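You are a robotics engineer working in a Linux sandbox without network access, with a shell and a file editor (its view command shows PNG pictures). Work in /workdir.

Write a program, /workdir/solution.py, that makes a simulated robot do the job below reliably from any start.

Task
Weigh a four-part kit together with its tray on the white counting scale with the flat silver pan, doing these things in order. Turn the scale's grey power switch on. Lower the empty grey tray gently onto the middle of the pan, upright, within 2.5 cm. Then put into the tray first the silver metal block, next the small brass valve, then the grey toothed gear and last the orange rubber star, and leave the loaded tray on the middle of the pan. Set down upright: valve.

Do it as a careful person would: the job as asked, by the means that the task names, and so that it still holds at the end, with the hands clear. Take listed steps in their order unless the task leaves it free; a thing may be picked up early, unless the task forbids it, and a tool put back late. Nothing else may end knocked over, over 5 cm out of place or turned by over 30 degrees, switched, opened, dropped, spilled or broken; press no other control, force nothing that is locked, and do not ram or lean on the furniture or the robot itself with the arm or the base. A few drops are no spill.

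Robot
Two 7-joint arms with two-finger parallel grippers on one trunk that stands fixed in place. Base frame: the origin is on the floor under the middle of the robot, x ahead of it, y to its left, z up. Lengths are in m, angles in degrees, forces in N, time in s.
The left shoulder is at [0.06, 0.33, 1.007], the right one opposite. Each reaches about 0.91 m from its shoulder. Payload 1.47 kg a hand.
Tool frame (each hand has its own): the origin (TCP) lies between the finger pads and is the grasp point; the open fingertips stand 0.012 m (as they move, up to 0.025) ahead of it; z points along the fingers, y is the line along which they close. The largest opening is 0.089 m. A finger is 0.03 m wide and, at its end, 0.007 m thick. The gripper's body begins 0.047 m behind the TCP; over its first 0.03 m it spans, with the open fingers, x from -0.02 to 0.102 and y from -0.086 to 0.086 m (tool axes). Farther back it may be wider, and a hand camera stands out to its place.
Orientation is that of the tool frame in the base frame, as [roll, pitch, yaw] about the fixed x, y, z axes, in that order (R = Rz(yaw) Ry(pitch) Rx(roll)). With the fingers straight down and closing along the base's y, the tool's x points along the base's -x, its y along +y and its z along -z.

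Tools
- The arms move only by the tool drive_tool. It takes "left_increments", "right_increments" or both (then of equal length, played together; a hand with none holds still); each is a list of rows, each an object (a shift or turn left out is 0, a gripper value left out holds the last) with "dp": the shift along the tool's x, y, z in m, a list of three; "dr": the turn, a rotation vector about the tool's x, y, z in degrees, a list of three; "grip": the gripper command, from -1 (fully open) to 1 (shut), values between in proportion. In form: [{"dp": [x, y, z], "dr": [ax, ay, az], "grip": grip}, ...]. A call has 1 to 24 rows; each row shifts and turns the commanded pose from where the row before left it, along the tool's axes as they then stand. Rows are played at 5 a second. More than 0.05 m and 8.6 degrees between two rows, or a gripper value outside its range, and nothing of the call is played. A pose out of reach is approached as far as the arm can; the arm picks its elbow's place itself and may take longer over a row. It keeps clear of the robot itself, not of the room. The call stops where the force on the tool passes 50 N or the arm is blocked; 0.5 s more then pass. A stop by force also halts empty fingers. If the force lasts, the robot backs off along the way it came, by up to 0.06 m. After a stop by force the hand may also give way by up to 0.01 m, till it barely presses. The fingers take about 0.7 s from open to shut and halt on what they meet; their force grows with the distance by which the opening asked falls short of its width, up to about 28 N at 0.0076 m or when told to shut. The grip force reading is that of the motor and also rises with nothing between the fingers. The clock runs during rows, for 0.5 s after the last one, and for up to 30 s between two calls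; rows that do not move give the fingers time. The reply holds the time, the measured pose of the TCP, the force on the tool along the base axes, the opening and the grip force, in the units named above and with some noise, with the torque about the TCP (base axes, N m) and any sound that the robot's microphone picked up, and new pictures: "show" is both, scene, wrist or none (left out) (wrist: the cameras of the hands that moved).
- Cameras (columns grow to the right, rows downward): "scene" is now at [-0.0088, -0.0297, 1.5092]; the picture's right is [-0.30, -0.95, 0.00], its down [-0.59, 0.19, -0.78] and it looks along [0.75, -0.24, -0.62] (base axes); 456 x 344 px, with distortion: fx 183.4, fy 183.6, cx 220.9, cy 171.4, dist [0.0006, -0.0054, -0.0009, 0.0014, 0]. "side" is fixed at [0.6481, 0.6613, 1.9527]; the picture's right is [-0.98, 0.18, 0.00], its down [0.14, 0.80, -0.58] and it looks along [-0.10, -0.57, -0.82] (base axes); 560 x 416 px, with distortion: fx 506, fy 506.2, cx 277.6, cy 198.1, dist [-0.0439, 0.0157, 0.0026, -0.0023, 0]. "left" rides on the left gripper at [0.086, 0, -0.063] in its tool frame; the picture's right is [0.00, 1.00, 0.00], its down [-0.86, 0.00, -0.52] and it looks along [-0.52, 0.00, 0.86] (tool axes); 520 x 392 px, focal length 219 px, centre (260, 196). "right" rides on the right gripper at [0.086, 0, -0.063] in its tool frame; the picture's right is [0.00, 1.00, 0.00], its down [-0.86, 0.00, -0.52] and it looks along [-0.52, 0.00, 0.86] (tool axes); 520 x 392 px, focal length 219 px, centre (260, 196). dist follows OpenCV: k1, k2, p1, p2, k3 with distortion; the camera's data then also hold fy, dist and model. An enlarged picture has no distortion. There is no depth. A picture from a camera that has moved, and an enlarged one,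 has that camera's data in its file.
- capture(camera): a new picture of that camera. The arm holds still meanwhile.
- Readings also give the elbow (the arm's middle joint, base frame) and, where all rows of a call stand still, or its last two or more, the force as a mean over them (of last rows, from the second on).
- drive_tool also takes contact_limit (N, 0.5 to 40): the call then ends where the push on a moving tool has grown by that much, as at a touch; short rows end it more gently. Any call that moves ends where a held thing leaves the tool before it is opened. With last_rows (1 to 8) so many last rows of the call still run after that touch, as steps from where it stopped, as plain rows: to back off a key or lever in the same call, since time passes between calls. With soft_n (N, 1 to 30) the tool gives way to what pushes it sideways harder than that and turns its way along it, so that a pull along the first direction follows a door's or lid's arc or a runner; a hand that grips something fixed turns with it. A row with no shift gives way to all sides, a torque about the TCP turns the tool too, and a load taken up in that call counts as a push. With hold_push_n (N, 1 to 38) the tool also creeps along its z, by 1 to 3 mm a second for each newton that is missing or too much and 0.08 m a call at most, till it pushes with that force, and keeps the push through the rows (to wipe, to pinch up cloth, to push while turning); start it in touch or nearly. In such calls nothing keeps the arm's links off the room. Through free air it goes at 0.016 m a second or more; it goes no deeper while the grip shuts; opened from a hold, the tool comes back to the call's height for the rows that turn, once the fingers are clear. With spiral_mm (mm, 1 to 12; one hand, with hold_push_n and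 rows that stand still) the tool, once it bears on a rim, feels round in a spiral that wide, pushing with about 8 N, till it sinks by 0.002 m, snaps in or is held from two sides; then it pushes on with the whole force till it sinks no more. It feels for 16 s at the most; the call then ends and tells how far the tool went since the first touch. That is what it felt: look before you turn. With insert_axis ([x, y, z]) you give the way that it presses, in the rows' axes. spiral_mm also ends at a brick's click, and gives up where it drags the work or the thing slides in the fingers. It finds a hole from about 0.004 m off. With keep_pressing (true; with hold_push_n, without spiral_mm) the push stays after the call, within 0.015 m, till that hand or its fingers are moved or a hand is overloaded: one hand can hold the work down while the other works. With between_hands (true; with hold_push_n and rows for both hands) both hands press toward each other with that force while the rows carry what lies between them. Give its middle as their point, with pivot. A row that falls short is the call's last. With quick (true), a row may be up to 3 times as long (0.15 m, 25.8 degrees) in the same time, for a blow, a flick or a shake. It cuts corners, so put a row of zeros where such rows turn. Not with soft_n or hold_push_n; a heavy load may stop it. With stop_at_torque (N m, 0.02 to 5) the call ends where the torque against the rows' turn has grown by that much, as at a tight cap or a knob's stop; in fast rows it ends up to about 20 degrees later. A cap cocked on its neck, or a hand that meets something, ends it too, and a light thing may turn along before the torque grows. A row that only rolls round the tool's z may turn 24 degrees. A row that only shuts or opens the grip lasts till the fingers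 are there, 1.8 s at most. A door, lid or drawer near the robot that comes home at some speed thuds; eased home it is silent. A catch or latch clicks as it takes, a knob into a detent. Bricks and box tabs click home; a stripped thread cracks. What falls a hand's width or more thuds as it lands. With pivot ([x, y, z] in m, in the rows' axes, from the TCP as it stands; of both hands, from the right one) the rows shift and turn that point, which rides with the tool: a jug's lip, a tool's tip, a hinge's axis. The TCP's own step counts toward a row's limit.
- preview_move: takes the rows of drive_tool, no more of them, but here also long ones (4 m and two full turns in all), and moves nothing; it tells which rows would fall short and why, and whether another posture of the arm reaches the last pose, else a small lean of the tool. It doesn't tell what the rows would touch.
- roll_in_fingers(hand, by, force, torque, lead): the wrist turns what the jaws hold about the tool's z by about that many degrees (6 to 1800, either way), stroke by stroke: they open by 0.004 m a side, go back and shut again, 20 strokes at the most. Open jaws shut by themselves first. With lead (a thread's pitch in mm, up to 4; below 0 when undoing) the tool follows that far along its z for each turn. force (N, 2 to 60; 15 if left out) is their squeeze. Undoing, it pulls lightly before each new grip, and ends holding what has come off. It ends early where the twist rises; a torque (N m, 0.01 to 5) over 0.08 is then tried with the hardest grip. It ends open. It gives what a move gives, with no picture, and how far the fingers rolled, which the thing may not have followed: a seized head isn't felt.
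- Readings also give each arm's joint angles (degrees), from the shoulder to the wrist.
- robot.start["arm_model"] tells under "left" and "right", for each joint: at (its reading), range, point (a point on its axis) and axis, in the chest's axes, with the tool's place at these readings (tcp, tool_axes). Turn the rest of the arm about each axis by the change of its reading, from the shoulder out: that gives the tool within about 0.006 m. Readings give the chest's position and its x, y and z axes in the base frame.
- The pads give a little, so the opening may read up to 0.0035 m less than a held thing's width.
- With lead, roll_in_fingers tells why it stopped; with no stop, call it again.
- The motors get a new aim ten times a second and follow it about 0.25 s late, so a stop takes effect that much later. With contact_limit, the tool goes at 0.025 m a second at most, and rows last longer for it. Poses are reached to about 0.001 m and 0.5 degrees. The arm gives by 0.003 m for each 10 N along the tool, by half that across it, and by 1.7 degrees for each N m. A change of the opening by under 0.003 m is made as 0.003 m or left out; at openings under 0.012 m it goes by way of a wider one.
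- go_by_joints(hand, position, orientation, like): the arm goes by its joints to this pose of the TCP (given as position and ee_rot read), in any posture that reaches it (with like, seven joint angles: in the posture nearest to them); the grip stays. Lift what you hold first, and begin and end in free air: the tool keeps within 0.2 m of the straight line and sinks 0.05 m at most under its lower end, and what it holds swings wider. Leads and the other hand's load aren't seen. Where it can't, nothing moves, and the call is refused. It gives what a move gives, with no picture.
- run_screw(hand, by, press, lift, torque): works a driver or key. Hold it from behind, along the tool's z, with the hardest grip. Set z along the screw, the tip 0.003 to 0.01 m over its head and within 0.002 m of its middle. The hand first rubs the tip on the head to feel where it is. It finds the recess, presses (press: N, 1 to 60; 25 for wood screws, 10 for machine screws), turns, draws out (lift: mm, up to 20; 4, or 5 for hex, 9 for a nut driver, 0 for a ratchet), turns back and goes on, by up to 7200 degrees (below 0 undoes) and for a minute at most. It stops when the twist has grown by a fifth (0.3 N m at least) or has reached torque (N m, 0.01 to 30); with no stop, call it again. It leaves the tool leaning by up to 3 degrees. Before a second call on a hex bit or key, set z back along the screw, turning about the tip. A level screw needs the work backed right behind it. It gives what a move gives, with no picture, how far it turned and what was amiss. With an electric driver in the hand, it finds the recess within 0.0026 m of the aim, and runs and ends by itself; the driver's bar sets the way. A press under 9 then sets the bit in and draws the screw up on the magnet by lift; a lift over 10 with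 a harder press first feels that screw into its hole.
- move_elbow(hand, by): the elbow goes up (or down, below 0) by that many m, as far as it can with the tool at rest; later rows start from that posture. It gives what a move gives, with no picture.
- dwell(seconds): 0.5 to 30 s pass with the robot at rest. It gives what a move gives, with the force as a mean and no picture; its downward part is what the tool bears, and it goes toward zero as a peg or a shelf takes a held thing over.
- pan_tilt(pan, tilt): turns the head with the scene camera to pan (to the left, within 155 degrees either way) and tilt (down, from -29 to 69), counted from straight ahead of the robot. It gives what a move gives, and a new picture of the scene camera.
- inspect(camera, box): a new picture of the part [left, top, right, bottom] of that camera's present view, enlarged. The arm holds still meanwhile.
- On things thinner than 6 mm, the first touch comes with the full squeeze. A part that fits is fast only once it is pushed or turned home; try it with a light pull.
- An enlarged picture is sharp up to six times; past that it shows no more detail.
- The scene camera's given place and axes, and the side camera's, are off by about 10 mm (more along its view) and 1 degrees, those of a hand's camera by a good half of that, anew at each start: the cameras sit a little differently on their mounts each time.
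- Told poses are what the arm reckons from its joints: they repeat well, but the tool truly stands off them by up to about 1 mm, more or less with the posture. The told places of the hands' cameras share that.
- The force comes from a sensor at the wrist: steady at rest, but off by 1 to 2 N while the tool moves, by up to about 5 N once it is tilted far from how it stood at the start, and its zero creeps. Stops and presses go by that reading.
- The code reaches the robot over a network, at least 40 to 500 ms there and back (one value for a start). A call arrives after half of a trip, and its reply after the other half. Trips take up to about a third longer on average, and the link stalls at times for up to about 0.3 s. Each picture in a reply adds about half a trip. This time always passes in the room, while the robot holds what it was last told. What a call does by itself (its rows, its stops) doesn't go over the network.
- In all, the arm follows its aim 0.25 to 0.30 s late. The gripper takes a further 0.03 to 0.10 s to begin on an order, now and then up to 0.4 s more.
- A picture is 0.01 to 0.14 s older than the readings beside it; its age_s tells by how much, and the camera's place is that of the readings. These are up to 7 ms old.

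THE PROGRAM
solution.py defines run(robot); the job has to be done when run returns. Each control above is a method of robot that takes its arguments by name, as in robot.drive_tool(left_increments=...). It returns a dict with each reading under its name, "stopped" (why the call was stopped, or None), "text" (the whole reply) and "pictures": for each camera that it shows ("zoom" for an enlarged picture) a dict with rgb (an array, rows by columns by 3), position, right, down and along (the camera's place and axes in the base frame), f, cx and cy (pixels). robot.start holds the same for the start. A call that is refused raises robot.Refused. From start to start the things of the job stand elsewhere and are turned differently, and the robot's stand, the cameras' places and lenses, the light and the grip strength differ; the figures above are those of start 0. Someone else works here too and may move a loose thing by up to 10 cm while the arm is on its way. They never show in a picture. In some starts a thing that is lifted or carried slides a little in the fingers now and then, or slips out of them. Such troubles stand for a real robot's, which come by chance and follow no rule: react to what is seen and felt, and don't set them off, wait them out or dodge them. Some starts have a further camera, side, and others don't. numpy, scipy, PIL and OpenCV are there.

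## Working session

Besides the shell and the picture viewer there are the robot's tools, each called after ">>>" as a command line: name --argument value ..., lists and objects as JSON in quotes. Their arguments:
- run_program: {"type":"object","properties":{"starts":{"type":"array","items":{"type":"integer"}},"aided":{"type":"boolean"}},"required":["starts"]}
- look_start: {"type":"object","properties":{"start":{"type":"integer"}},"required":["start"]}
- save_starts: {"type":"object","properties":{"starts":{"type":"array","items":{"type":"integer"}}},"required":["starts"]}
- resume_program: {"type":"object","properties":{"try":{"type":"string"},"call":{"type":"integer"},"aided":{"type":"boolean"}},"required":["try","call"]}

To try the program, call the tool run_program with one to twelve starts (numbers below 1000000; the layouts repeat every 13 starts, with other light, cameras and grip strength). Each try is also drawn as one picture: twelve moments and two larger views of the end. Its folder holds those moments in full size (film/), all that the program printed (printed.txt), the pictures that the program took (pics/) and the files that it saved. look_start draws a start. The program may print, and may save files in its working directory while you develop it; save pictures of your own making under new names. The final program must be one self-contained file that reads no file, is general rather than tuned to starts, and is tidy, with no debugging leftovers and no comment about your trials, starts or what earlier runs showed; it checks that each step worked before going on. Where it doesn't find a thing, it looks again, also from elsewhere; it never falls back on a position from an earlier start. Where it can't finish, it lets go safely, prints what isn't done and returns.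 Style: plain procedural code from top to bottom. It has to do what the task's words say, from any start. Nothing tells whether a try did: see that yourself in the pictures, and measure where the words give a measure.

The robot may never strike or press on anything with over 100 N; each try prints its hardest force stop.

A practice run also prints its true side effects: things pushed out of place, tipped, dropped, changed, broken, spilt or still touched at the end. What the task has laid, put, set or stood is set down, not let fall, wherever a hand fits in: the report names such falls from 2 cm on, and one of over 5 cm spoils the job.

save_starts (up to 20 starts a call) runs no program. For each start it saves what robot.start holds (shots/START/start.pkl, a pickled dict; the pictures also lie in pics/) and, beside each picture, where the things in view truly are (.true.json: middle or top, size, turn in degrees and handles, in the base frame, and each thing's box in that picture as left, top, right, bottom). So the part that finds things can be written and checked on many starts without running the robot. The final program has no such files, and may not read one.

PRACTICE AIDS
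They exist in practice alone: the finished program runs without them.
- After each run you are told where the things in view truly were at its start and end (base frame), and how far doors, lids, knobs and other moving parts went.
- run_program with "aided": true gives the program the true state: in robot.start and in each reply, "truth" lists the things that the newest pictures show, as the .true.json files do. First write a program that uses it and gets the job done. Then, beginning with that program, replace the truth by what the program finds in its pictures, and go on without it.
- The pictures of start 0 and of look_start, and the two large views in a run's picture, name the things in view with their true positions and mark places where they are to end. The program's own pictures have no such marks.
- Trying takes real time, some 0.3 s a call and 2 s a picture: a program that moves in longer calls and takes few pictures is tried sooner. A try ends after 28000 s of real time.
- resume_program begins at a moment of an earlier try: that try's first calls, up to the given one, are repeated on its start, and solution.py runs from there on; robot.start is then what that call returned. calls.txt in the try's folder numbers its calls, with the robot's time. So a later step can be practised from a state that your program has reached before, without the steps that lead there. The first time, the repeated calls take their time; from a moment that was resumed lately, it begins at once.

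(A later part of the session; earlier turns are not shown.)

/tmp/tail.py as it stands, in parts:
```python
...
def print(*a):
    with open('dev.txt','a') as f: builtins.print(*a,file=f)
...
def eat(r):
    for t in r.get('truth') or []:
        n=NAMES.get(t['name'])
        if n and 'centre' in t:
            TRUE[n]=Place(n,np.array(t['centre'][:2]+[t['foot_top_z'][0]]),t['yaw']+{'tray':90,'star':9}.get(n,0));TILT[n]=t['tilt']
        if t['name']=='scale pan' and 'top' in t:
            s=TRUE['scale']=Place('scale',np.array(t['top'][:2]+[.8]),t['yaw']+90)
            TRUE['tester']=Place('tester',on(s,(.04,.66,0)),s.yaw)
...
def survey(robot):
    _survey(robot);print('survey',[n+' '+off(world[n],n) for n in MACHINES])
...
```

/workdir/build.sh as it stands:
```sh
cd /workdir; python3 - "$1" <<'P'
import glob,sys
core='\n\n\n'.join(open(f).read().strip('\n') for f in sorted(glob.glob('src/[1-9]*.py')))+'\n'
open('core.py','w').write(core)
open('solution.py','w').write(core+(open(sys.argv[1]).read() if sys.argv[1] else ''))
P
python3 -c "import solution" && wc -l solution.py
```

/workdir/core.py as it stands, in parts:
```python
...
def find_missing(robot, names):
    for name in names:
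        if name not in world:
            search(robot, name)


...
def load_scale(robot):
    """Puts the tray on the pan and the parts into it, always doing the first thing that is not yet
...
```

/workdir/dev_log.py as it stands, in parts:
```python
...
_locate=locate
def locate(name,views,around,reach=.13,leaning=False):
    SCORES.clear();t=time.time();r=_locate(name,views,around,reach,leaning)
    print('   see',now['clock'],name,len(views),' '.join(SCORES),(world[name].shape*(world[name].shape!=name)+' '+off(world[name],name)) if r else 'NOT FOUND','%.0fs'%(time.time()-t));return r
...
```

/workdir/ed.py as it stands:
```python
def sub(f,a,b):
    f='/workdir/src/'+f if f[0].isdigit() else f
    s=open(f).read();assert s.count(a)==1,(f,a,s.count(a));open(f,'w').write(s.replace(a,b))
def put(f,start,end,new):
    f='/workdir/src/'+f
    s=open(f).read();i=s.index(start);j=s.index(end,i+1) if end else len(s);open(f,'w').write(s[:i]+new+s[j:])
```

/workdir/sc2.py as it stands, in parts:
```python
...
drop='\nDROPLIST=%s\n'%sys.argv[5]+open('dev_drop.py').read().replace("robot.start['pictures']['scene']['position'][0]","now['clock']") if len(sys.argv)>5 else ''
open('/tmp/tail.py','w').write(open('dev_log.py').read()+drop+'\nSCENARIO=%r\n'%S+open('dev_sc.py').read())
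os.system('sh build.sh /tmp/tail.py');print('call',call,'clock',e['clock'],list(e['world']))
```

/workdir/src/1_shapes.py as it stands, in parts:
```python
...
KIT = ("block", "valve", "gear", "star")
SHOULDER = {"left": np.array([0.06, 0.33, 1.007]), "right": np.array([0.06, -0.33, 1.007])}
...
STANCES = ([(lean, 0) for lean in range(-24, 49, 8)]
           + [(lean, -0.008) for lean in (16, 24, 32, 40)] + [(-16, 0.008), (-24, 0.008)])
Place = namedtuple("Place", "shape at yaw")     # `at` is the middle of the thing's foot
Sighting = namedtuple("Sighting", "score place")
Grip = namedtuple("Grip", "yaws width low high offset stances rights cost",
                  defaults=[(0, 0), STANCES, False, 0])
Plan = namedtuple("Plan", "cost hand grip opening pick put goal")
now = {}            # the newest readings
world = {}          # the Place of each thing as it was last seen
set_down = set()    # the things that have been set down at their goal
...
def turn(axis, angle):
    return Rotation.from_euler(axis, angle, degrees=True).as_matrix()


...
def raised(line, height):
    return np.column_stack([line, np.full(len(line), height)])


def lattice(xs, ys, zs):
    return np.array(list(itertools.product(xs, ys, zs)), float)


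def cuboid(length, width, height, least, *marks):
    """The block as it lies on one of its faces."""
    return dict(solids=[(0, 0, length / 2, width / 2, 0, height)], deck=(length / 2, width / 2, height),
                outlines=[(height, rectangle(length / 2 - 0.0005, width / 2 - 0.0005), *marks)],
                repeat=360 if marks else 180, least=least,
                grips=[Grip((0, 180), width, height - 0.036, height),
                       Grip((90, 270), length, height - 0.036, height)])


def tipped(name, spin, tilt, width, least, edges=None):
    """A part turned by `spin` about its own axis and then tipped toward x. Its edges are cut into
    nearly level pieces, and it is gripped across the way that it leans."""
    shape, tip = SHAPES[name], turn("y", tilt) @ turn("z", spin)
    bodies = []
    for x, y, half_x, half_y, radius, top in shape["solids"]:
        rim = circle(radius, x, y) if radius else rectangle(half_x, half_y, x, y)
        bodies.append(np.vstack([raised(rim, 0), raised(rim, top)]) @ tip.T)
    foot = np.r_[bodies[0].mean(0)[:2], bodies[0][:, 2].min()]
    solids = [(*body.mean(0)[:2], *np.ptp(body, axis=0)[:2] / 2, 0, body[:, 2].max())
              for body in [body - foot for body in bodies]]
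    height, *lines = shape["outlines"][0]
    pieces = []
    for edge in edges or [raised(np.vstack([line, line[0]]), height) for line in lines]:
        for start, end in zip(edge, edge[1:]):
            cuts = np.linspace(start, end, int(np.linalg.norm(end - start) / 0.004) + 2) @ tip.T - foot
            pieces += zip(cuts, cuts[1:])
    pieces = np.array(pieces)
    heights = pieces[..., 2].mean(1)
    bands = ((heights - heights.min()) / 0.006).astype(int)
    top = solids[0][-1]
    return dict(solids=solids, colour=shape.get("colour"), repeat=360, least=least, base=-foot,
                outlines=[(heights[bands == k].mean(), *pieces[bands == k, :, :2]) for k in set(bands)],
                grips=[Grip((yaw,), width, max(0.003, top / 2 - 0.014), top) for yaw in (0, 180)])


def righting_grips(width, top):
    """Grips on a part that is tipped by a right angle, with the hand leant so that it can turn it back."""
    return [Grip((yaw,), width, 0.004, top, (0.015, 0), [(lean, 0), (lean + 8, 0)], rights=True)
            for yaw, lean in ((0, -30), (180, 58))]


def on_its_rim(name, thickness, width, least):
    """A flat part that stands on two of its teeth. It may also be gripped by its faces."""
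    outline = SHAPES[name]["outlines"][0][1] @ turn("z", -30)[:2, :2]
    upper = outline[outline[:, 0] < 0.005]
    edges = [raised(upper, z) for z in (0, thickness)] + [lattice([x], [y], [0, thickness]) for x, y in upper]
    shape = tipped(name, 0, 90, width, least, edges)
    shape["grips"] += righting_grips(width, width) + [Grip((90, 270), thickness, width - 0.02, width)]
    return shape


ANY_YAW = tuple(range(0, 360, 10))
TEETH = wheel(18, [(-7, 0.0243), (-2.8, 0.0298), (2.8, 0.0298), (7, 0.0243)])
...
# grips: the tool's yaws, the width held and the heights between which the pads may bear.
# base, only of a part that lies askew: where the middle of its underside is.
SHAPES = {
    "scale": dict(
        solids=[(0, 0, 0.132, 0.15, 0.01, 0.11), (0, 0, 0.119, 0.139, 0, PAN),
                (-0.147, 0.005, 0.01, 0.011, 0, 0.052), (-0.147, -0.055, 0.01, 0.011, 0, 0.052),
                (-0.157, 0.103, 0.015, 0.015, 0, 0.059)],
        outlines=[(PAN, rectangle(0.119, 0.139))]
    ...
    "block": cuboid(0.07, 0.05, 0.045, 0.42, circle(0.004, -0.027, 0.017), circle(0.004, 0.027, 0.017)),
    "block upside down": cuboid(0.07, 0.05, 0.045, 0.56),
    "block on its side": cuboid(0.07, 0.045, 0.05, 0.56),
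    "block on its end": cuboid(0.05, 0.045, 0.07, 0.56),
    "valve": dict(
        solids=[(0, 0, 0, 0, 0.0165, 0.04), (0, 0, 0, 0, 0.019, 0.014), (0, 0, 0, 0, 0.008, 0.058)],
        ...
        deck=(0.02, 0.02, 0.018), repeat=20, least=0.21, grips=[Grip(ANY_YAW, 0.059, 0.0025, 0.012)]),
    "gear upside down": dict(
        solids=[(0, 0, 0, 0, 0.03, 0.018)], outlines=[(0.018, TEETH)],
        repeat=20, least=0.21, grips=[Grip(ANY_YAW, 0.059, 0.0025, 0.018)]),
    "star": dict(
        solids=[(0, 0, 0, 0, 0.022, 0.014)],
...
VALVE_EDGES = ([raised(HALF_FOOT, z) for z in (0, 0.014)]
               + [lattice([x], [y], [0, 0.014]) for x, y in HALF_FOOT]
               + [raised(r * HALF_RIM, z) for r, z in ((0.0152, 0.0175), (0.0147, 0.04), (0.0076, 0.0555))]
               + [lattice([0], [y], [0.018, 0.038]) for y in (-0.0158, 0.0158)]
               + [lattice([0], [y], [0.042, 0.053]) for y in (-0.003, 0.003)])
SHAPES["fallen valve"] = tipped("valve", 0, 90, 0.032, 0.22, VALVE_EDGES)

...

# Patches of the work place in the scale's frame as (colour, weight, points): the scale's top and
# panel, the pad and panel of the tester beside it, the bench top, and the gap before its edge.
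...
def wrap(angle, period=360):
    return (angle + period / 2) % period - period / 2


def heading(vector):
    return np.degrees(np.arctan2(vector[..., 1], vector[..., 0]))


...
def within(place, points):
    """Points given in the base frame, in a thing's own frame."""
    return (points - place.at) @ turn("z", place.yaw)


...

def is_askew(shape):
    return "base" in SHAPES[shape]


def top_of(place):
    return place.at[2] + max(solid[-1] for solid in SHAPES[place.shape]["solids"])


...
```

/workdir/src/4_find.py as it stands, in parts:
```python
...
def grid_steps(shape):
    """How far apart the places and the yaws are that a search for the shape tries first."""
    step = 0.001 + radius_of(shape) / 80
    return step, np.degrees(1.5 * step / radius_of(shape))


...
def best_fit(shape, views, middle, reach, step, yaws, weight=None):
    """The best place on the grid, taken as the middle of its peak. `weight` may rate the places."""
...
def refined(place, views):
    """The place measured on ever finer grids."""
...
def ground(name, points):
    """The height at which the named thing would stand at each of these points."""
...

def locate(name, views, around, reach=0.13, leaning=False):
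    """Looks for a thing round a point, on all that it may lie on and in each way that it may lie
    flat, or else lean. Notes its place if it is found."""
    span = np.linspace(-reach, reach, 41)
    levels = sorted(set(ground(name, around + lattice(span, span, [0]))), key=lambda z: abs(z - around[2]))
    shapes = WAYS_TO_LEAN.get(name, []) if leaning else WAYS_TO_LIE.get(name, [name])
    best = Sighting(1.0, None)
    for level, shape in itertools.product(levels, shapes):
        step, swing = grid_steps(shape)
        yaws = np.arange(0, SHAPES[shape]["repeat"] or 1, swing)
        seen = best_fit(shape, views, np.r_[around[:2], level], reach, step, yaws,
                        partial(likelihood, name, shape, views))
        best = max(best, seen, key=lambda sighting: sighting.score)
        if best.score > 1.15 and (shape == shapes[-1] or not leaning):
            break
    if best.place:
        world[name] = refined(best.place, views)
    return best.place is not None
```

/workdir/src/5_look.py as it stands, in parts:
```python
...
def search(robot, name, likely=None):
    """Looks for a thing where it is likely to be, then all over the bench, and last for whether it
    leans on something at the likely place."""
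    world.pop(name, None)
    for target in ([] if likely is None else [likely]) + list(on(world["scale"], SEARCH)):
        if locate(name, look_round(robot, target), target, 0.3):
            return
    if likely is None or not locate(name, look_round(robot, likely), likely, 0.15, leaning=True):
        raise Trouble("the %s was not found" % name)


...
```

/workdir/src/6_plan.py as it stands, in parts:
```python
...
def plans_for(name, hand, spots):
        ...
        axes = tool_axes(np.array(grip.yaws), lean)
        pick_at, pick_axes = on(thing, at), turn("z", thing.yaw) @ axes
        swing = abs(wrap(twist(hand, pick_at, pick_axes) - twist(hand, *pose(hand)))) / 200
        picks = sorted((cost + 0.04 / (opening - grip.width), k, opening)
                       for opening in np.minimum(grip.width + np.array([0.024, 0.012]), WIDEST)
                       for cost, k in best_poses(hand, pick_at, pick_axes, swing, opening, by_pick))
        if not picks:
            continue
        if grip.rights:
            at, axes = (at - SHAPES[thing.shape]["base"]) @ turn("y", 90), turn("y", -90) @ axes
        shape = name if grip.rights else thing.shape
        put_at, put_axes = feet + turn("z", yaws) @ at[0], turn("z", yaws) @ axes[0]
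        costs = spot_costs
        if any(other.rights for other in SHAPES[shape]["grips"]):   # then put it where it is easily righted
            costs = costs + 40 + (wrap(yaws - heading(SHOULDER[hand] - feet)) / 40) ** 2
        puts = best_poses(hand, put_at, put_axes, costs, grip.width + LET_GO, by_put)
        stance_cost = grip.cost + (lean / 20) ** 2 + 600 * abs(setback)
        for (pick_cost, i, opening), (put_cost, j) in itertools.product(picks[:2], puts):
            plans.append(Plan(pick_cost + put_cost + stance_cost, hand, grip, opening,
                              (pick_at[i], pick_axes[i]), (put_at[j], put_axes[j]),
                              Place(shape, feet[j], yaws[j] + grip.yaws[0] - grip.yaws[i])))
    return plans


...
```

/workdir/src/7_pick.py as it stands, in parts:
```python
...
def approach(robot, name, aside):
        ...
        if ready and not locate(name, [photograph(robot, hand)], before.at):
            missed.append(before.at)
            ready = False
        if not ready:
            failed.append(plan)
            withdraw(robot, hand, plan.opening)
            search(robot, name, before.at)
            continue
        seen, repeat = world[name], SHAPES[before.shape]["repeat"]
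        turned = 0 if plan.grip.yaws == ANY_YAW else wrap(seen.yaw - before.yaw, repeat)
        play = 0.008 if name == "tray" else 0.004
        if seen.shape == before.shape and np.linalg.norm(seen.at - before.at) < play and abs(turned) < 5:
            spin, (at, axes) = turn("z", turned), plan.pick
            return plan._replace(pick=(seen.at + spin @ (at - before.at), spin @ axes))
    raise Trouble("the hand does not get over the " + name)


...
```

```bash
cd /workdir && cat runs/035_start104/dev.txt | cut -c1-260
```

```text
   see 333.0 gear 3 2.32  -1,-0,0/3 0s
   see 333.0 star 3 0.39 0.37 0.37 0.40 0.37 0.35 NOT FOUND 6s
   see 365.1 gear 3 2.48  -0,-0,0/3 0s
   see 365.1 star 3 0.40 0.39 0.38 0.39 0.49 0.49 0.72 0.74 1.89 leaning star 8 -1,-1,9/81 TILT 90 80s
365.1 star left cost 6.4 open 0.068 lean -22 twist 145 44 [-0.1   0.31  0.  ] 32.5s
   near 414.8 leaning star 8 0.27 of 1.00 2mm
   grip True 0.0392 19.6 put z 0.8252
   stop 433.4 l  the force on the tool changed  [0.5707, 0.2037, 0.8255] [-1.4, -2.5, -2.0] 0.0392
   see 467.4 gear 3 2.58  -0,-0,0/3 0s
   see 467.4 star 3 2.46  0,0,0/-18 TILT 180 0s
477.7 star right cost 3.0 open 0.065 lean 16 twist 4 -13 [-0.036 -0.04   0.13 ] 13.1s
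   see 488.8 star 1 2.39  -0,0,0/-18 TILT 180 0s
   near 495.4 star 1.75 of 1.00 0mm
   grip True 0.0392 18.5 put z 0.9595
   near 507.6 tray 1.17 of 0.78 3mm
   stop 514.6 r  the force on the tool changed  [0.6413, -0.1406, 0.9595] [0.7, 0.7, 0.6] 0.0392
   see 537.6 tray 3 1.98  0,0,0/-0 1s
   see 537.6 star 3 2.13  0,0,0/-18 TILT 180 0s
Done
```

```bash
cd /workdir && rm -rf src_035 && cp -r src src_035 && python3 - <<'E'
from ed import *
sub('1_shapes.py','''Grip = namedtuple("Grip", "yaws width low high offset stances rights cost",
                  defaults=[(0, 0), STANCES, False, 0])''','''Grip = namedtuple("Grip", "yaws width low high offset stances cost becomes base",
                  defaults=[(0, 0), STANCES, 0, None, None])''')
sub('1_shapes.py',', least=least, base=-foot,',', least=least,')
put('1_shapes.py','def righting_grips','ANY_YAW =','''def on_its_rim(name, thickness, width, least):
    """A flat part that stands on two of its teeth. It may also be gripped by its faces."""
    height, outline = SHAPES[name]["outlines"][0]
    outline = outline @ turn("z", -30)[:2, :2]
    upper, faces = outline[outline[:, 0] < 0.005], (SHAPES[name]["solids"][0][-1] + thickness * SIDES) / 2
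    edges = [raised(upper, z) for z in faces] + [lattice([x], [y], faces) for x, y in upper]
    shape = tipped(name, 0, 90, width, least, edges)
    return dict(shape, repeat=180, grips=shape["grips"] + [Grip((90, 270), thickness, width - 0.02, width)])


''')
sub('1_shapes.py','''    height, outline = SHAPES[name]["outlines"][0]
    outline = outline @ turn("z", -30)[:2, :2]
    upper, faces = outline[outline[:, 0] < 0.005], (SHAPES[name]["solids"][0][-1] + thickness * SIDES) / 2
''','''    outline = SHAPES[name]["outlines"][0][1] @ turn("z", -30)[:2, :2]
    upper = outline[outline[:, 0] < 0.005]
    faces = (SHAPES[name]["solids"][0][-1] + np.array([-thickness, thickness])) / 2
''')
sub('1_shapes.py','''# base, only of a part that lies askew: where the middle of its underside is.
''','')
sub('1_shapes.py','''    "block upside down": cuboid(0.07, 0.05, 0.045, 0.56),
    "block on its side": cuboid(0.07, 0.045, 0.05, 0.56),
    "block on its end": cuboid(0.05, 0.045, 0.07, 0.56),
''','')
sub('1_shapes.py','''    "gear upside down": dict(
        solids=[(0, 0, 0, 0, 0.03, 0.018)], outlines=[(0.018, TEETH)],
        repeat=20, least=0.21, grips=[Grip(ANY_YAW, 0.059, 0.0025, 0.018)]),
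''','')
put('1_shapes.py','SHAPES["fallen valve"] = tipped','# Patches of the work place','''
# How a part may lie after it has slipped out of the fingers. Where it is tipped, its top is toward x.
ASKEW = {
    "block upside down": cuboid(0.07, 0.05, 0.045, 0.56),
    "block on its side": cuboid(0.045, 0.07, 0.05, 0.56),
    "block on its end": cuboid(0.045, 0.05, 0.07, 0.56),
    "fallen valve": tipped("valve", 0, 90, 0.032, 0.22, VALVE_EDGES),
    "gear upside down": dict(SHAPES["gear"], outlines=[(0.018, TEETH)],
                             grips=[Grip(ANY_YAW, 0.059, 0.0025, 0.018)]),
    "gear on its rim": on_its_rim("gear", 0.012, 0.059, 0.17),
    "star on its rim": on_its_rim("star", 0.014, 0.044, 0.2),
    **{f"block leaning {tilt} {spin}": tipped("block", spin, tilt, 0.07 if spin % 180 else 0.05, 0.42)
       for tilt in (12, 24, 36) for spin in (0, 90, 180, 270)},
    **{f"valve leaning {tilt}": tipped("valve", 0, tilt, 0.032, 0.19, VALVE_EDGES) for tilt in (70, 50, 30)},
    **{f"gear leaning {tilt}": tipped("gear", 0, tilt, 0.059, 0.16) for tilt in (12, 22, 32, 42)},
    **{f"star leaning {tilt} {spin}": tipped("star", spin, tilt, 0.041, 0.34)
       for tilt in (15, 30, 45, 60) for spin in (0, 30)},
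}
SHAPES.update(ASKEW)
LIKELY_WAYS = {"block": ["block upside down", "block on its side", "block on its end"],
               "valve": ["fallen valve"], "gear": ["gear upside down"]}

# A fallen valve may also be taken by its ends, or off square so that the pads swing it round.
ASKEW["fallen valve"]["grips"] += (
    [Grip((yaw,), 0.052, 0.004, 0.033, (0.008, 0), cost=3) for yaw in (90, 270)]
    + [Grip((yaw, yaw - 27, yaw + 27), 0.044, 0.004, 0.033, cost=6) for yaw in (0, 180)])


def add_righting(shape, becomes, base, width, offset, yaws=(0,)):
    """Adds grips with the hand leant so far that it can turn the part by a right angle toward
    upright. `base` is the point that then becomes the middle of its foot."""
    SHAPES[shape]["grips"] += [
        Grip(tuple(side + yaw for yaw in yaws), width, 0.004, SHAPES[shape]["solids"][0][-1], (offset, 0),
             [(lean, 0), (lean + 8, 0)], 0, becomes, base) for side, lean in ((0, -30), (180, 58))]


add_righting("block upside down", "block on its end", (-0.035, 0, 0.0225), 0.05, 0, (0, 180))
add_righting("block on its side", "block", (-0.0225, 0, 0.025), 0.07, 0.005)
add_righting("block on its end", "block", (-0.0225, 0, 0.035), 0.05, 0.005)
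add_righting("fallen valve", "valve", (-0.02, 0, 0.0165), 0.032, 0.014)
add_righting("gear upside down", "gear on its rim", (-0.03, 0, 0.012), 0.059, 0, ANY_YAW)
add_righting("gear on its rim", "gear", (-0.006, 0, 0.03), 0.059, 0.016)
add_righting("star on its rim", "star", (-0.007, 0, 0.0205), 0.044, 0.015)

''')
put('1_shapes.py','def is_askew(','def top_of','')
import re,glob
for f in glob.glob('src/*.py'):
    s=open(f).read()
    s=re.sub(r'not is_askew\(([\w\.\[\]]+)\)',r'\1 not in ASKEW',s);s=re.sub(r'is_askew\(([\w\.\[\]]+)\)',r'\1 in ASKEW',s);open(f,'w').write(s)
put('4_find.py','def locate(',None,'''def locate(name, views, around, reach=0.13, unlikely=False):
    """Looks for a thing round a point, on all that it may lie on and in each way that it is likely
    to lie, or else in the unlikely ways. Notes its place if it is found."""
    span = np.linspace(-reach, reach, 41)
    levels = sorted(set(ground(name, around + lattice(span, span, [0]))), key=lambda z: abs(z - around[2]))
    last, shapes = world.get(name), [name] + LIKELY_WAYS.get(name, [])
    if unlikely:
        shapes = [shape for shape in ASKEW if shape.startswith(name) and shape not in shapes]
    elif last and last.shape not in shapes:
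        shapes.append(last.shape)
    best = Sighting(1.0, None)
    for level, shape in itertools.product(levels, shapes):
        step, swing = grid_steps(shape)
        yaws = np.arange(0, SHAPES[shape]["repeat"] or 1, swing)
        seen = best_fit(shape, views, np.r_[around[:2], level], reach, step, yaws,
                        partial(likelihood, name, shape, views))
        best = max(best, seen, key=lambda sighting: sighting.score)
        if best.score > 1.15 and (shape == shapes[-1] or not unlikely):
            break
    if best.place is None:
        return False
    shape, at, yaw = refined(best.place, views)
    if last and last.shape == shape:    # of the yaws that look alike, the one nearest to the last
        yaw = last.yaw + wrap(yaw - last.yaw, SHAPES[shape]["repeat"] or 360)
    world[name] = Place(shape, at, yaw)
    return True
''')
sub('5_look.py','''    """Looks for a thing where it is likely to be, then all over the bench, and last for whether it
    leans on something at the likely place."""''','''    """Looks for a thing where it is likely to be, then all over the bench, and last for whether it
    leans or stands on its rim at the likely place."""''')
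sub('5_look.py','leaning=True','unlikely=True')
put('6_plan.py','        if grip.rights:\n','        puts = best_poses','''        shape, costs, spins = thing.shape, spot_costs, grip.yaws[0] - np.array(grip.yaws)
        if grip.becomes:
            at, axes = (at - grip.base) @ turn("y", 90), turn("y", -90) @ axes
            shape, spins = grip.becomes, 0 * spins
        if any(other.becomes for other in SHAPES[shape]["grips"]):     # put it where it is easily righted
            costs = costs + 40 * (not grip.becomes) + (wrap(yaws - heading(SHOULDER[hand] - feet)) / 40) ** 2
        put_at, put_axes = feet + turn("z", yaws) @ at[0], turn("z", yaws) @ axes[0]
''')
sub('6_plan.py','yaws[j] + grip.yaws[0] - grip.yaws[i]','yaws[j] + spins[i]')
sub('7_pick.py','''        seen, repeat = world[name], SHAPES[before.shape]["repeat"]
        turned = 0 if plan.grip.yaws == ANY_YAW else wrap(seen.yaw - before.yaw, repeat)
''','''        seen = world[name]
        turned = 0 if plan.grip.yaws == ANY_YAW else seen.yaw - before.yaw
''')
sub('dev_log.py','reach=.13,leaning=False','reach=.13,unlikely=False');sub('dev_log.py','reach,leaning)','reach,unlikely)')
E
sh build.sh; awk 'length>110 {print FILENAME": "FNR}' src/*.py; grep -n "ASKEW" src/[4-8]*.py; grep -n "is_askew\|rights\|WAYS_TO" src/*.py dev*.py; cat dev_drop.py dev_valve.py
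```

```text
1372 solution.py
src/4_find.py:130:    return place.shape in ASKEW or any(np.linalg.norm(place.at - foot) < 0.005 for foot in missed)
src/4_find.py:163:    middle, face = (0.6 * top, 0.6 * top) if shape in ASKEW else (0.012, top)
src/4_find.py:169:        weight = weight * (shares.max(0) > 0.2) * (0.6 + 0.6 * shares.mean(0) if shape in ASKEW else 1)
src/4_find.py:182:        shapes = [shape for shape in ASKEW if shape.startswith(name) and shape not in shapes]
src/6_plan.py:19:    if aside or world[name].shape in ASKEW:
src/8_job.py:89:    return is_in_tray(world[name]) and (name != "valve" or world[name].shape not in ASKEW)


# ---- dev only: let things go on the way, to practise finding them as they land
DROPS=DROPLIST
_carry=carry
def carry(robot,name,plan):
    global RNG
    if 'RNG' not in globals(): RNG=np.random.default_rng(int(abs(robot.start['pictures']['scene']['position'][0])*1e6))
    if name not in DROPS or plan.put is plan.pick: return _carry(robot,name,plan)
    DROPS.remove(name);hand=plan.hand
    shift(robot,hand,0.01*UP,0.005)
    way=divided(pose(hand),carrying_way(name,plan,pose(hand)),.025,6.)
    k=int(RNG.uniform(.25,.97)*len(way));k=max(k,4)
    if drive(robot,hand,way[:k-3],.03,7.): return False
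    rows=rows_through(hand,way[k-3:k+1],.03,7.)
    rows[0]['dr']=list(np.array(rows[0]['dr'])+(0,RNG.uniform(-2,2),0))
    rows[1]['grip']=float(np.clip(1-2*(plan.grip.width+.005)/WIDEST,-1,1))
    ask(robot,'drive_tool',**{hand+'_increments':rows})
    set_fingers(robot,hand,0)
    print('DROPPED',name,k,len(way),pose(hand)[0],opening_of(hand))
    return False


# ---- dev only: drops the valve again and again, and sees whether the job gets it back
import random
ARMED=[];HOME=[]
_drive=drive;_spots=spots_for
def drive(robot,hand,poses,step=.045,swing=8.,**o):
    if ARMED and step==.025:
        way=divided(pose(hand),poses,step,swing);d=np.cumsum([0]+[np.linalg.norm(a[0]-b[0]) for a,b in zip(way,way[1:])])
        k=min(int(np.searchsorted(d,ARMED.pop())),len(way)-4)
        _drive(robot,hand,way[:k+1],step,swing)
        if opening_of(hand)>.01:
            set_fingers(robot,hand,opening_of(hand)+.006);print('DROPPED at',within(world['scale'],pose(hand)[0]).round(3));set_fingers(robot,hand,0)
        return 'the held thing left the tool'
    return _drive(robot,hand,poses,step,swing,**o)
def spots_for(name,aside):
    if aside=='home': return spot_grid(HOME[0]._replace(yaw=0),0,np.linspace(-.03,.03,7),np.linspace(-.03,.03,7),range(0,360,30),(0,0),.01)
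    return _spots(name,aside)
def run(robot):
    global KIT
    now.update(robot.start);eat(robot.start);R=random.Random(robot.start['pictures']['scene']['position'][0])
    try:
        survey(robot);find_missing(robot,('tray',)+KIT);HOME.append(world['valve'])
        transfer(robot,'tray');set_down.add('tray')
        for k in range(4):
            ARMED.append(R.uniform(.08,.36));print('CYCLE',k,now['clock'])
            for _ in range(8):
                find_missing(robot,('tray','valve'))
                if 'valve' in set_down and is_placed('valve'): break
                set_down.discard('valve');r=transfer(robot,'valve')
                print('STATE',r,world.get('valve',[0])[0],within(world['scale'],TRUE['valve'].at).round(3),'tilt',TILT['valve'])
                if r=='set down': set_down.add('valve')
                elif r=='no way' and transfer(robot,'valve',aside=True)=='no way' and not clear_round(robot,world['valve'].at,spare='valve'): raise Trouble('no hand')
            else: raise Trouble('too many')
            set_down.discard('valve');ARMED.clear()
            if k<3: transfer(robot,'valve',aside='home')
        print('Done')
    except Trouble as t: print('Stopped',t,within(world['scale'],TRUE['valve'].at).round(3),'tilt',TILT['valve'])
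    finally: pickle.dump(dict(log=LOG,mounts=mounts),open('log.pkl','wb'))
```

```bash
cd /workdir && cat > dev_flip.py <<'E'


# ---- dev only: has the block and the gear turned over first, and sees whether the job rights them
LIED=set();_choose2=choose_plan
def choose_plan(robot,name,aside):
    if name in('block','gear') and name not in LIED and not aside:
        LIED.add(name);p=world[name]
        side=name=='block' and int(abs(robot.start['pictures']['scene']['position'][0])*1e4)%2
        world[name]=Place('block on its side',p.at,p.yaw+90) if side else p._replace(shape=name+' upside down')
    print('STATE',name,world[name].shape,within(world['scale'],world[name].at).round(3),'tilt',TILT[name])
    return _choose2(robot,name,aside)
_placed=is_placed
def is_placed(n): return n in('valve','star') or _placed(n)
def run(robot):
    now.update(robot.start);eat(robot.start)
    try:
        survey(robot);find_missing(robot,('tray',)+KIT);set_down.update(('valve','star'))
        load_scale(robot);print('Done',TILT)
    except Trouble as t: print('Stopped',t,TILT)
    finally: pickle.dump(dict(log=LOG,mounts=mounts),open('log.pkl','wb'))
E
cat dev_log.py dev_flip.py >/tmp/tail.py; sh build.sh /tmp/tail.py
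```

```text
1466 solution.py
```

>>> run_program --starts '[130,133,137,141]' --aided true

```text
start 130: the program ran to its end; ended at 1076 s after 483 calls; force stops 0; side effects: none; picture: runs/036_start130/film.png
truly, at the start (base frame, m): counting scale power switch middle [0.526, 0.003, 0.843], turned to 0.0 degrees (shut 0.0, open 90.0); counting tray middle [0.533, -0.415, 0.82], turned -90.0 degrees; scale pan top [0.68, -0.1, 0.926], turned -90.0 degrees; valve block middle [0.722, 0.265, 0.822], turned 153.0 degrees; counting tray top [0.533, -0.415, 0.804], turned -90.0 degrees; poppet valve middle [0.749, 0.143, 0.82], turned -168.0 degrees; hardened pump gear middle [0.621, 0.274, 0.809], turned 180.0 degrees; coupling spider middle [0.517, 0.237, 0.807], turned 91.0 degrees; counting scale sample button middle [0.529, -0.155, 0.84], slid to -0.0 (shut 0.0, open 0.004); counting scale tare button middle [0.529, -0.095, 0.84], slid to -0.0 (shut 0.0, open 0.004); scale pan middle [0.68, -0.1, 0.921], slid to -0.0 (shut 0.0, open 0.005)
truly, at the end (base frame, m): counting scale power switch middle [0.526, 0.003, 0.843], turned to 0.0 degrees (shut 0.0, open 90.0); counting tray middle [0.68, -0.099, 0.946], turned 0.0 degrees; scale pan top [0.68, -0.1, 0.926], turned -90.0 degrees; valve block middle [0.707, -0.139, 0.952], turned -180.0 degrees; counting tray top [0.68, -0.099, 0.93], turned 0.0 degrees; poppet valve middle [0.749, 0.143, 0.82], turned -168.0 degrees; hardened pump gear middle [0.66, -0.067, 0.939], turned -113.0 degrees; coupling spider middle [0.517, 0.237, 0.807], turned 91.0 degrees; scale pan middle [0.68, -0.1, 0.921], slid to 0.0004 (shut 0.0, open 0.005); counting scale sample button middle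 [0.529, -0.155, 0.84], slid to -0.0 (shut 0.0, open 0.004); counting scale tare button middle [0.529, -0.095, 0.84], slid to -0.0 (shut 0.0, open 0.004)
truly, parts that move: counting scale power switch turns from 0 (shut) to 90 (open) degrees: 0 at the start, 0 to 0 on the way, 0 at the end; counting scale sample button slides from 0 (shut) to 4 (open) mm: -0 at the start, -0 to -0 on the way, -0 at the end; counting scale tare button slides from 0 (shut) to 4 (open) mm: -0 at the start, -0 to -0 on the way, -0 at the end; scale pan slides from 0 (shut) to 5 (open) mm: -0 at the start, -0 to 0.4 on the way, 0.4 at the end; air decay tester sealing pad slides from 0 (shut) to 80 (open) mm: 0 at the start, 0 to 0 on the way, 0 at the end; length gauge power switch turns from 0 (shut) to 90 (open) degrees: 0 at the start, 0 to 0 on the way, 0 at the end; length gauge probe slides from 0 (shut) to 80 (open) mm: 0 at the start, 0 to 0 on the way, 0 at the end; poppet stem slides from 0 (shut) to 8 (open) mm: -0 at the start, -0 to -0 on the way, -0 at the end

start 133: the program ran to its end; ended at 682 s after 359 calls; force stops 0; side effects: none; picture: runs/036_start133/film.png
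truly, at the start (base frame, m): counting scale power switch middle [0.444, -0.37, 0.843], turned to 0.0 degrees (shut 0.0, open 90.0); counting tray middle [0.142, -0.675, 0.82], turned -135.0 degrees; scale pan top [0.481, -0.552, 0.926], turned -135.0 degrees; valve block middle [0.63, -0.2, 0.822], turned -169.0 degrees; counting tray top [0.142, -0.675, 0.804], turned -135.0 degrees; poppet valve middle [0.566, -0.274, 0.82], turned 47.0 degrees; hardened pump gear middle [0.704, -0.099, 0.809], turned 13.0 degrees; coupling spider middle [0.651, -0.418, 0.807], turned -61.0 degrees; scale pan middle [0.481, -0.552, 0.921], slid to -0.0 (shut 0.0, open 0.005); counting scale tare button middle [0.377, -0.441, 0.84], slid to -0.0 (shut 0.0, open 0.004); counting scale sample button middle [0.335, -0.484, 0.84], slid to -0.0 (shut 0.0, open 0.004); poppet stem middle [0.566, -0.274, 0.854], slid to -0.0 (shut 0.0, open 0.008)
truly, at the end (base frame, m): counting scale power switch middle [0.444, -0.37, 0.843], turned to 0.0 degrees (shut 0.0, open 90.0); counting tray middle [0.48, -0.552, 0.946], turned -45.0 degrees; scale pan top [0.481, -0.552, 0.926], turned -135.0 degrees; valve block middle [0.471, -0.599, 0.952], turned -45.0 degrees; counting tray top [0.48, -0.552, 0.93], turned -45.0 degrees; poppet valve middle [0.566, -0.274, 0.82], turned 47.0 degrees; hardened pump gear middle [0.483, -0.51, 0.939], turned -163.0 degrees; coupling spider middle [0.651, -0.418, 0.807], turned -61.0 degrees; scale pan middle [0.481, -0.552, 0.921], slid to 0.0004 (shut 0.0, open 0.005); counting scale tare button middle [0.377, -0.441, 0.84], slid to -0.0 (shut 0.0, open 0.004); counting scale sample button middle [0.335, -0.484, 0.84], slid to -0.0 (shut 0.0,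 open 0.004); poppet stem middle [0.566, -0.274, 0.854], slid to -0.0 (shut 0.0, open 0.008)
truly, parts that move: counting scale power switch turns from 0 (shut) to 90 (open) degrees: 0 at the start, 0 to 0 on the way, 0 at the end; scale pan slides from 0 (shut) to 5 (open) mm: -0 at the start, -0 to 0.4 on the way, 0.4 at the end; counting scale tare button slides from 0 (shut) to 4 (open) mm: -0 at the start, -0 to -0 on the way, -0 at the end; counting scale sample button slides from 0 (shut) to 4 (open) mm: -0 at the start, -0 to -0 on the way, -0 at the end; poppet stem slides from 0 (shut) to 8 (open) mm: -0 at the start, -0 to -0 on the way, -0 at the end; length gauge power switch turns from 0 (shut) to 90 (open) degrees: 0 at the start, 0 to 0 on the way, 0 at the end; length gauge probe slides from 0 (shut) to 80 (open) mm: 0 at the start, 0 to 0 on the way, 0 at the end; coils drawer slides from 0 (shut) to 359 (open) mm: 0 at the start, 0 to 0 on the way, 0 at the end

start 137: the program ran to its end; ended at 932 s after 403 calls; force stops 0; side effects: plain block tipped; picture: runs/036_start137/film.png
truly, at the start (base frame, m): counting scale power switch middle [0.326, -0.147, 0.843], turned to 0.0 degrees (shut 0.0, open 90.0); counting tray middle [0.381, -0.561, 0.82], turned -90.0 degrees; scale pan top [0.48, -0.25, 0.926], turned -90.0 degrees; valve block middle [0.55, 0.173, 0.822], turned -140.0 degrees; counting tray top [0.381, -0.561, 0.804], turned -90.0 degrees; poppet valve middle [0.31, -0.21, 0.82], turned 45.0 degrees; hardened pump gear middle [0.376, -0.057, 0.809], turned -48.0 degrees; coupling spider middle [0.371, 0.14, 0.807], turned -131.0 degrees; scale pan middle [0.48, -0.25, 0.921], slid to -0.0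 (shut 0.0, open 0.005); poppet stem middle [0.31, -0.21, 0.854], slid to -0.0 (shut 0.0, open 0.008); counting scale sample button middle [0.329, -0.305, 0.84], slid to -0.0 (shut 0.0, open 0.004); silencer middle [0.61, 0.011, 0.827], turned 90.0 degrees; counting scale tare button middle [0.329, -0.245, 0.84], slid to -0.0 (shut 0.0, open 0.004); air decay tester sealing pad middle [0.52, 0.41, 1.06], slid to 0.0 (shut 0.0, open 0.08)
truly, at the end (base frame, m): counting scale power switch middle [0.326, -0.147, 0.843], turned to 0.0 degrees (shut 0.0, open 90.0); counting tray middle [0.48, -0.251, 0.946], turned 0.0 degrees; scale pan top [0.48, -0.25, 0.926], turned -90.0 degrees; valve block middle [0.505, -0.292, 0.952], turned 180.0 degrees; counting tray top [0.48, -0.251, 0.93], turned 0.0 degrees; poppet valve middle [0.31, -0.21, 0.82], turned 45.0 degrees; hardened pump gear middle [0.455, -0.221, 0.939], turned -163.0 degrees; coupling spider middle [0.371, 0.14, 0.807], turned -131.0 degrees; scale pan middle [0.48, -0.25, 0.921], slid to 0.0004 (shut 0.0, open 0.005); poppet stem middle [0.31, -0.21, 0.854], slid to -0.0 (shut 0.0, open 0.008); counting scale tare button middle [0.329, -0.245, 0.84], slid to -0.0 (shut 0.0, open 0.004); counting scale sample button middle [0.329, -0.305, 0.84], slid to -0.0 (shut 0.0, open 0.004); air decay tester sealing pad middle [0.52, 0.41, 1.06], slid to 0.0 (shut 0.0, open 0.08)
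truly, parts that move: counting scale power switch turns from 0 (shut) to 90 (open) degrees: 0 at the start, 0 to 0 on the way, 0 at the end; scale pan slides from 0 (shut) to 5 (open) mm: -0 at the start, -0 to 0.4 on the way, 0.4 at the end; poppet stem slides from 0 (shut) to 8 (open) mm: -0 at the start, -0 to -0 on the way, -0 at the end; counting scale sample button slides from 0 (shut) to 4 (open) mm: -0 at the start, -0 to -0 on the way, -0 at the end; counting scale tare button slides from 0 (shut) to 4 (open) mm: -0 at the start, -0 to -0 on the way, -0 at the end; air decay tester sealing pad slides from 0 (shut) to 80 (open) mm: 0 at the start, 0 to 0 on the way, 0 at the end; air decay tester test button slides from 0 (shut) to 4 (open) mm: -0 at the start, -0 to -0 on the way, -0 at the end; air decay tester power switch turns from 0 (shut) to 90 (open) degrees: 0 at the start, 0 to 0 on the way, 0 at the end

start 141: the program ran to its end; ended at 1812 s after 900 calls; force stops 0; side effects: none; picture: runs/036_start141/film.png
truly, at the start (base frame, m): counting scale power switch middle [0.444, -0.37, 0.843], turned to 0.0 degrees (shut 0.0, open 90.0); counting tray middle [0.381, -0.791, 0.82], turned -135.0 degrees; scale pan top [0.481, -0.552, 0.926], turned -135.0 degrees; valve block middle [0.682, -0.144, 0.822], turned -115.0 degrees; counting tray top [0.381, -0.791, 0.804], turned -135.0 degrees; poppet valve middle [0.503, -0.313, 0.82], turned 58.0 degrees; hardened pump gear middle [0.784, -0.019, 0.809], turned 135.0 degrees; coupling spider middle [0.626, -0.352, 0.807], turned 96.0 degrees; counting scale tare button middle [0.377, -0.441, 0.84], slid to -0.0 (shut 0.0, open 0.004); scale pan middle [0.481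, -0.552, 0.921], slid to -0.0 (shut 0.0, open 0.005); counting scale sample button middle [0.335, -0.484, 0.84], slid to -0.0 (shut 0.0, open 0.004); poppet stem middle [0.503, -0.313, 0.854], slid to -0.0 (shut 0.0, open 0.008)
truly, at the end (base frame, m): counting scale power switch middle [0.444, -0.37, 0.843], turned to 0.0 degrees (shut 0.0, open 90.0); counting tray middle [0.48, -0.552, 0.946], turned -45.0 degrees; scale pan top [0.481, -0.552, 0.926], turned -135.0 degrees; valve block middle [0.472, -0.6, 0.952], turned 135.0 degrees; counting tray top [0.48, -0.552, 0.93], turned -45.0 degrees; poppet valve middle [0.503, -0.313, 0.82], turned 58.0 degrees; hardened pump gear middle [0.483, -0.509, 0.939], turned 177.0 degrees; coupling spider middle [0.626, -0.352, 0.807], turned 96.0 degrees; scale pan middle [0.481, -0.552, 0.921], slid to 0.0004 (shut 0.0, open 0.005); counting scale tare button middle [0.377, -0.441, 0.84], slid to -0.0 (shut 0.0, open 0.004); counting scale sample button middle [0.335, -0.484, 0.84], slid to -0.0 (shut 0.0, open 0.004); poppet stem middle [0.503, -0.313, 0.854], slid to -0.0 (shut 0.0, open 0.008)
truly, parts that move: counting scale power switch turns from 0 (shut) to 90 (open) degrees: 0 at the start, 0 to 0 on the way, 0 at the end; counting scale tare button slides from 0 (shut) to 4 (open) mm: -0 at the start, -0 to -0 on the way, -0 at the end; scale pan slides from 0 (shut) to 5 (open) mm: -0 at the start, -0 to 0.4 on the way, 0.4 at the end; counting scale sample button slides from 0 (shut) to 4 (open) mm: -0 at the start, -0 to -0 on the way, -0 at the end; poppet stem slides from 0 (shut) to 8 (open) mm: -0 at the start, -0 to -0 on the way, -0 at the end; length gauge power switch turns from 0 (shut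) to 90 (open) degrees: 0 at the start, 0 to 0 on the way, 0 at the end; length gauge probe slides from 0 (shut) to 80 (open) mm: 0 at the start, 0 to 0 on the way, 0 at the end; coils drawer slides from 0 (shut) to 359 (open) mm: 0 at the start, 0 to 0 on the way, 0 at the end
```

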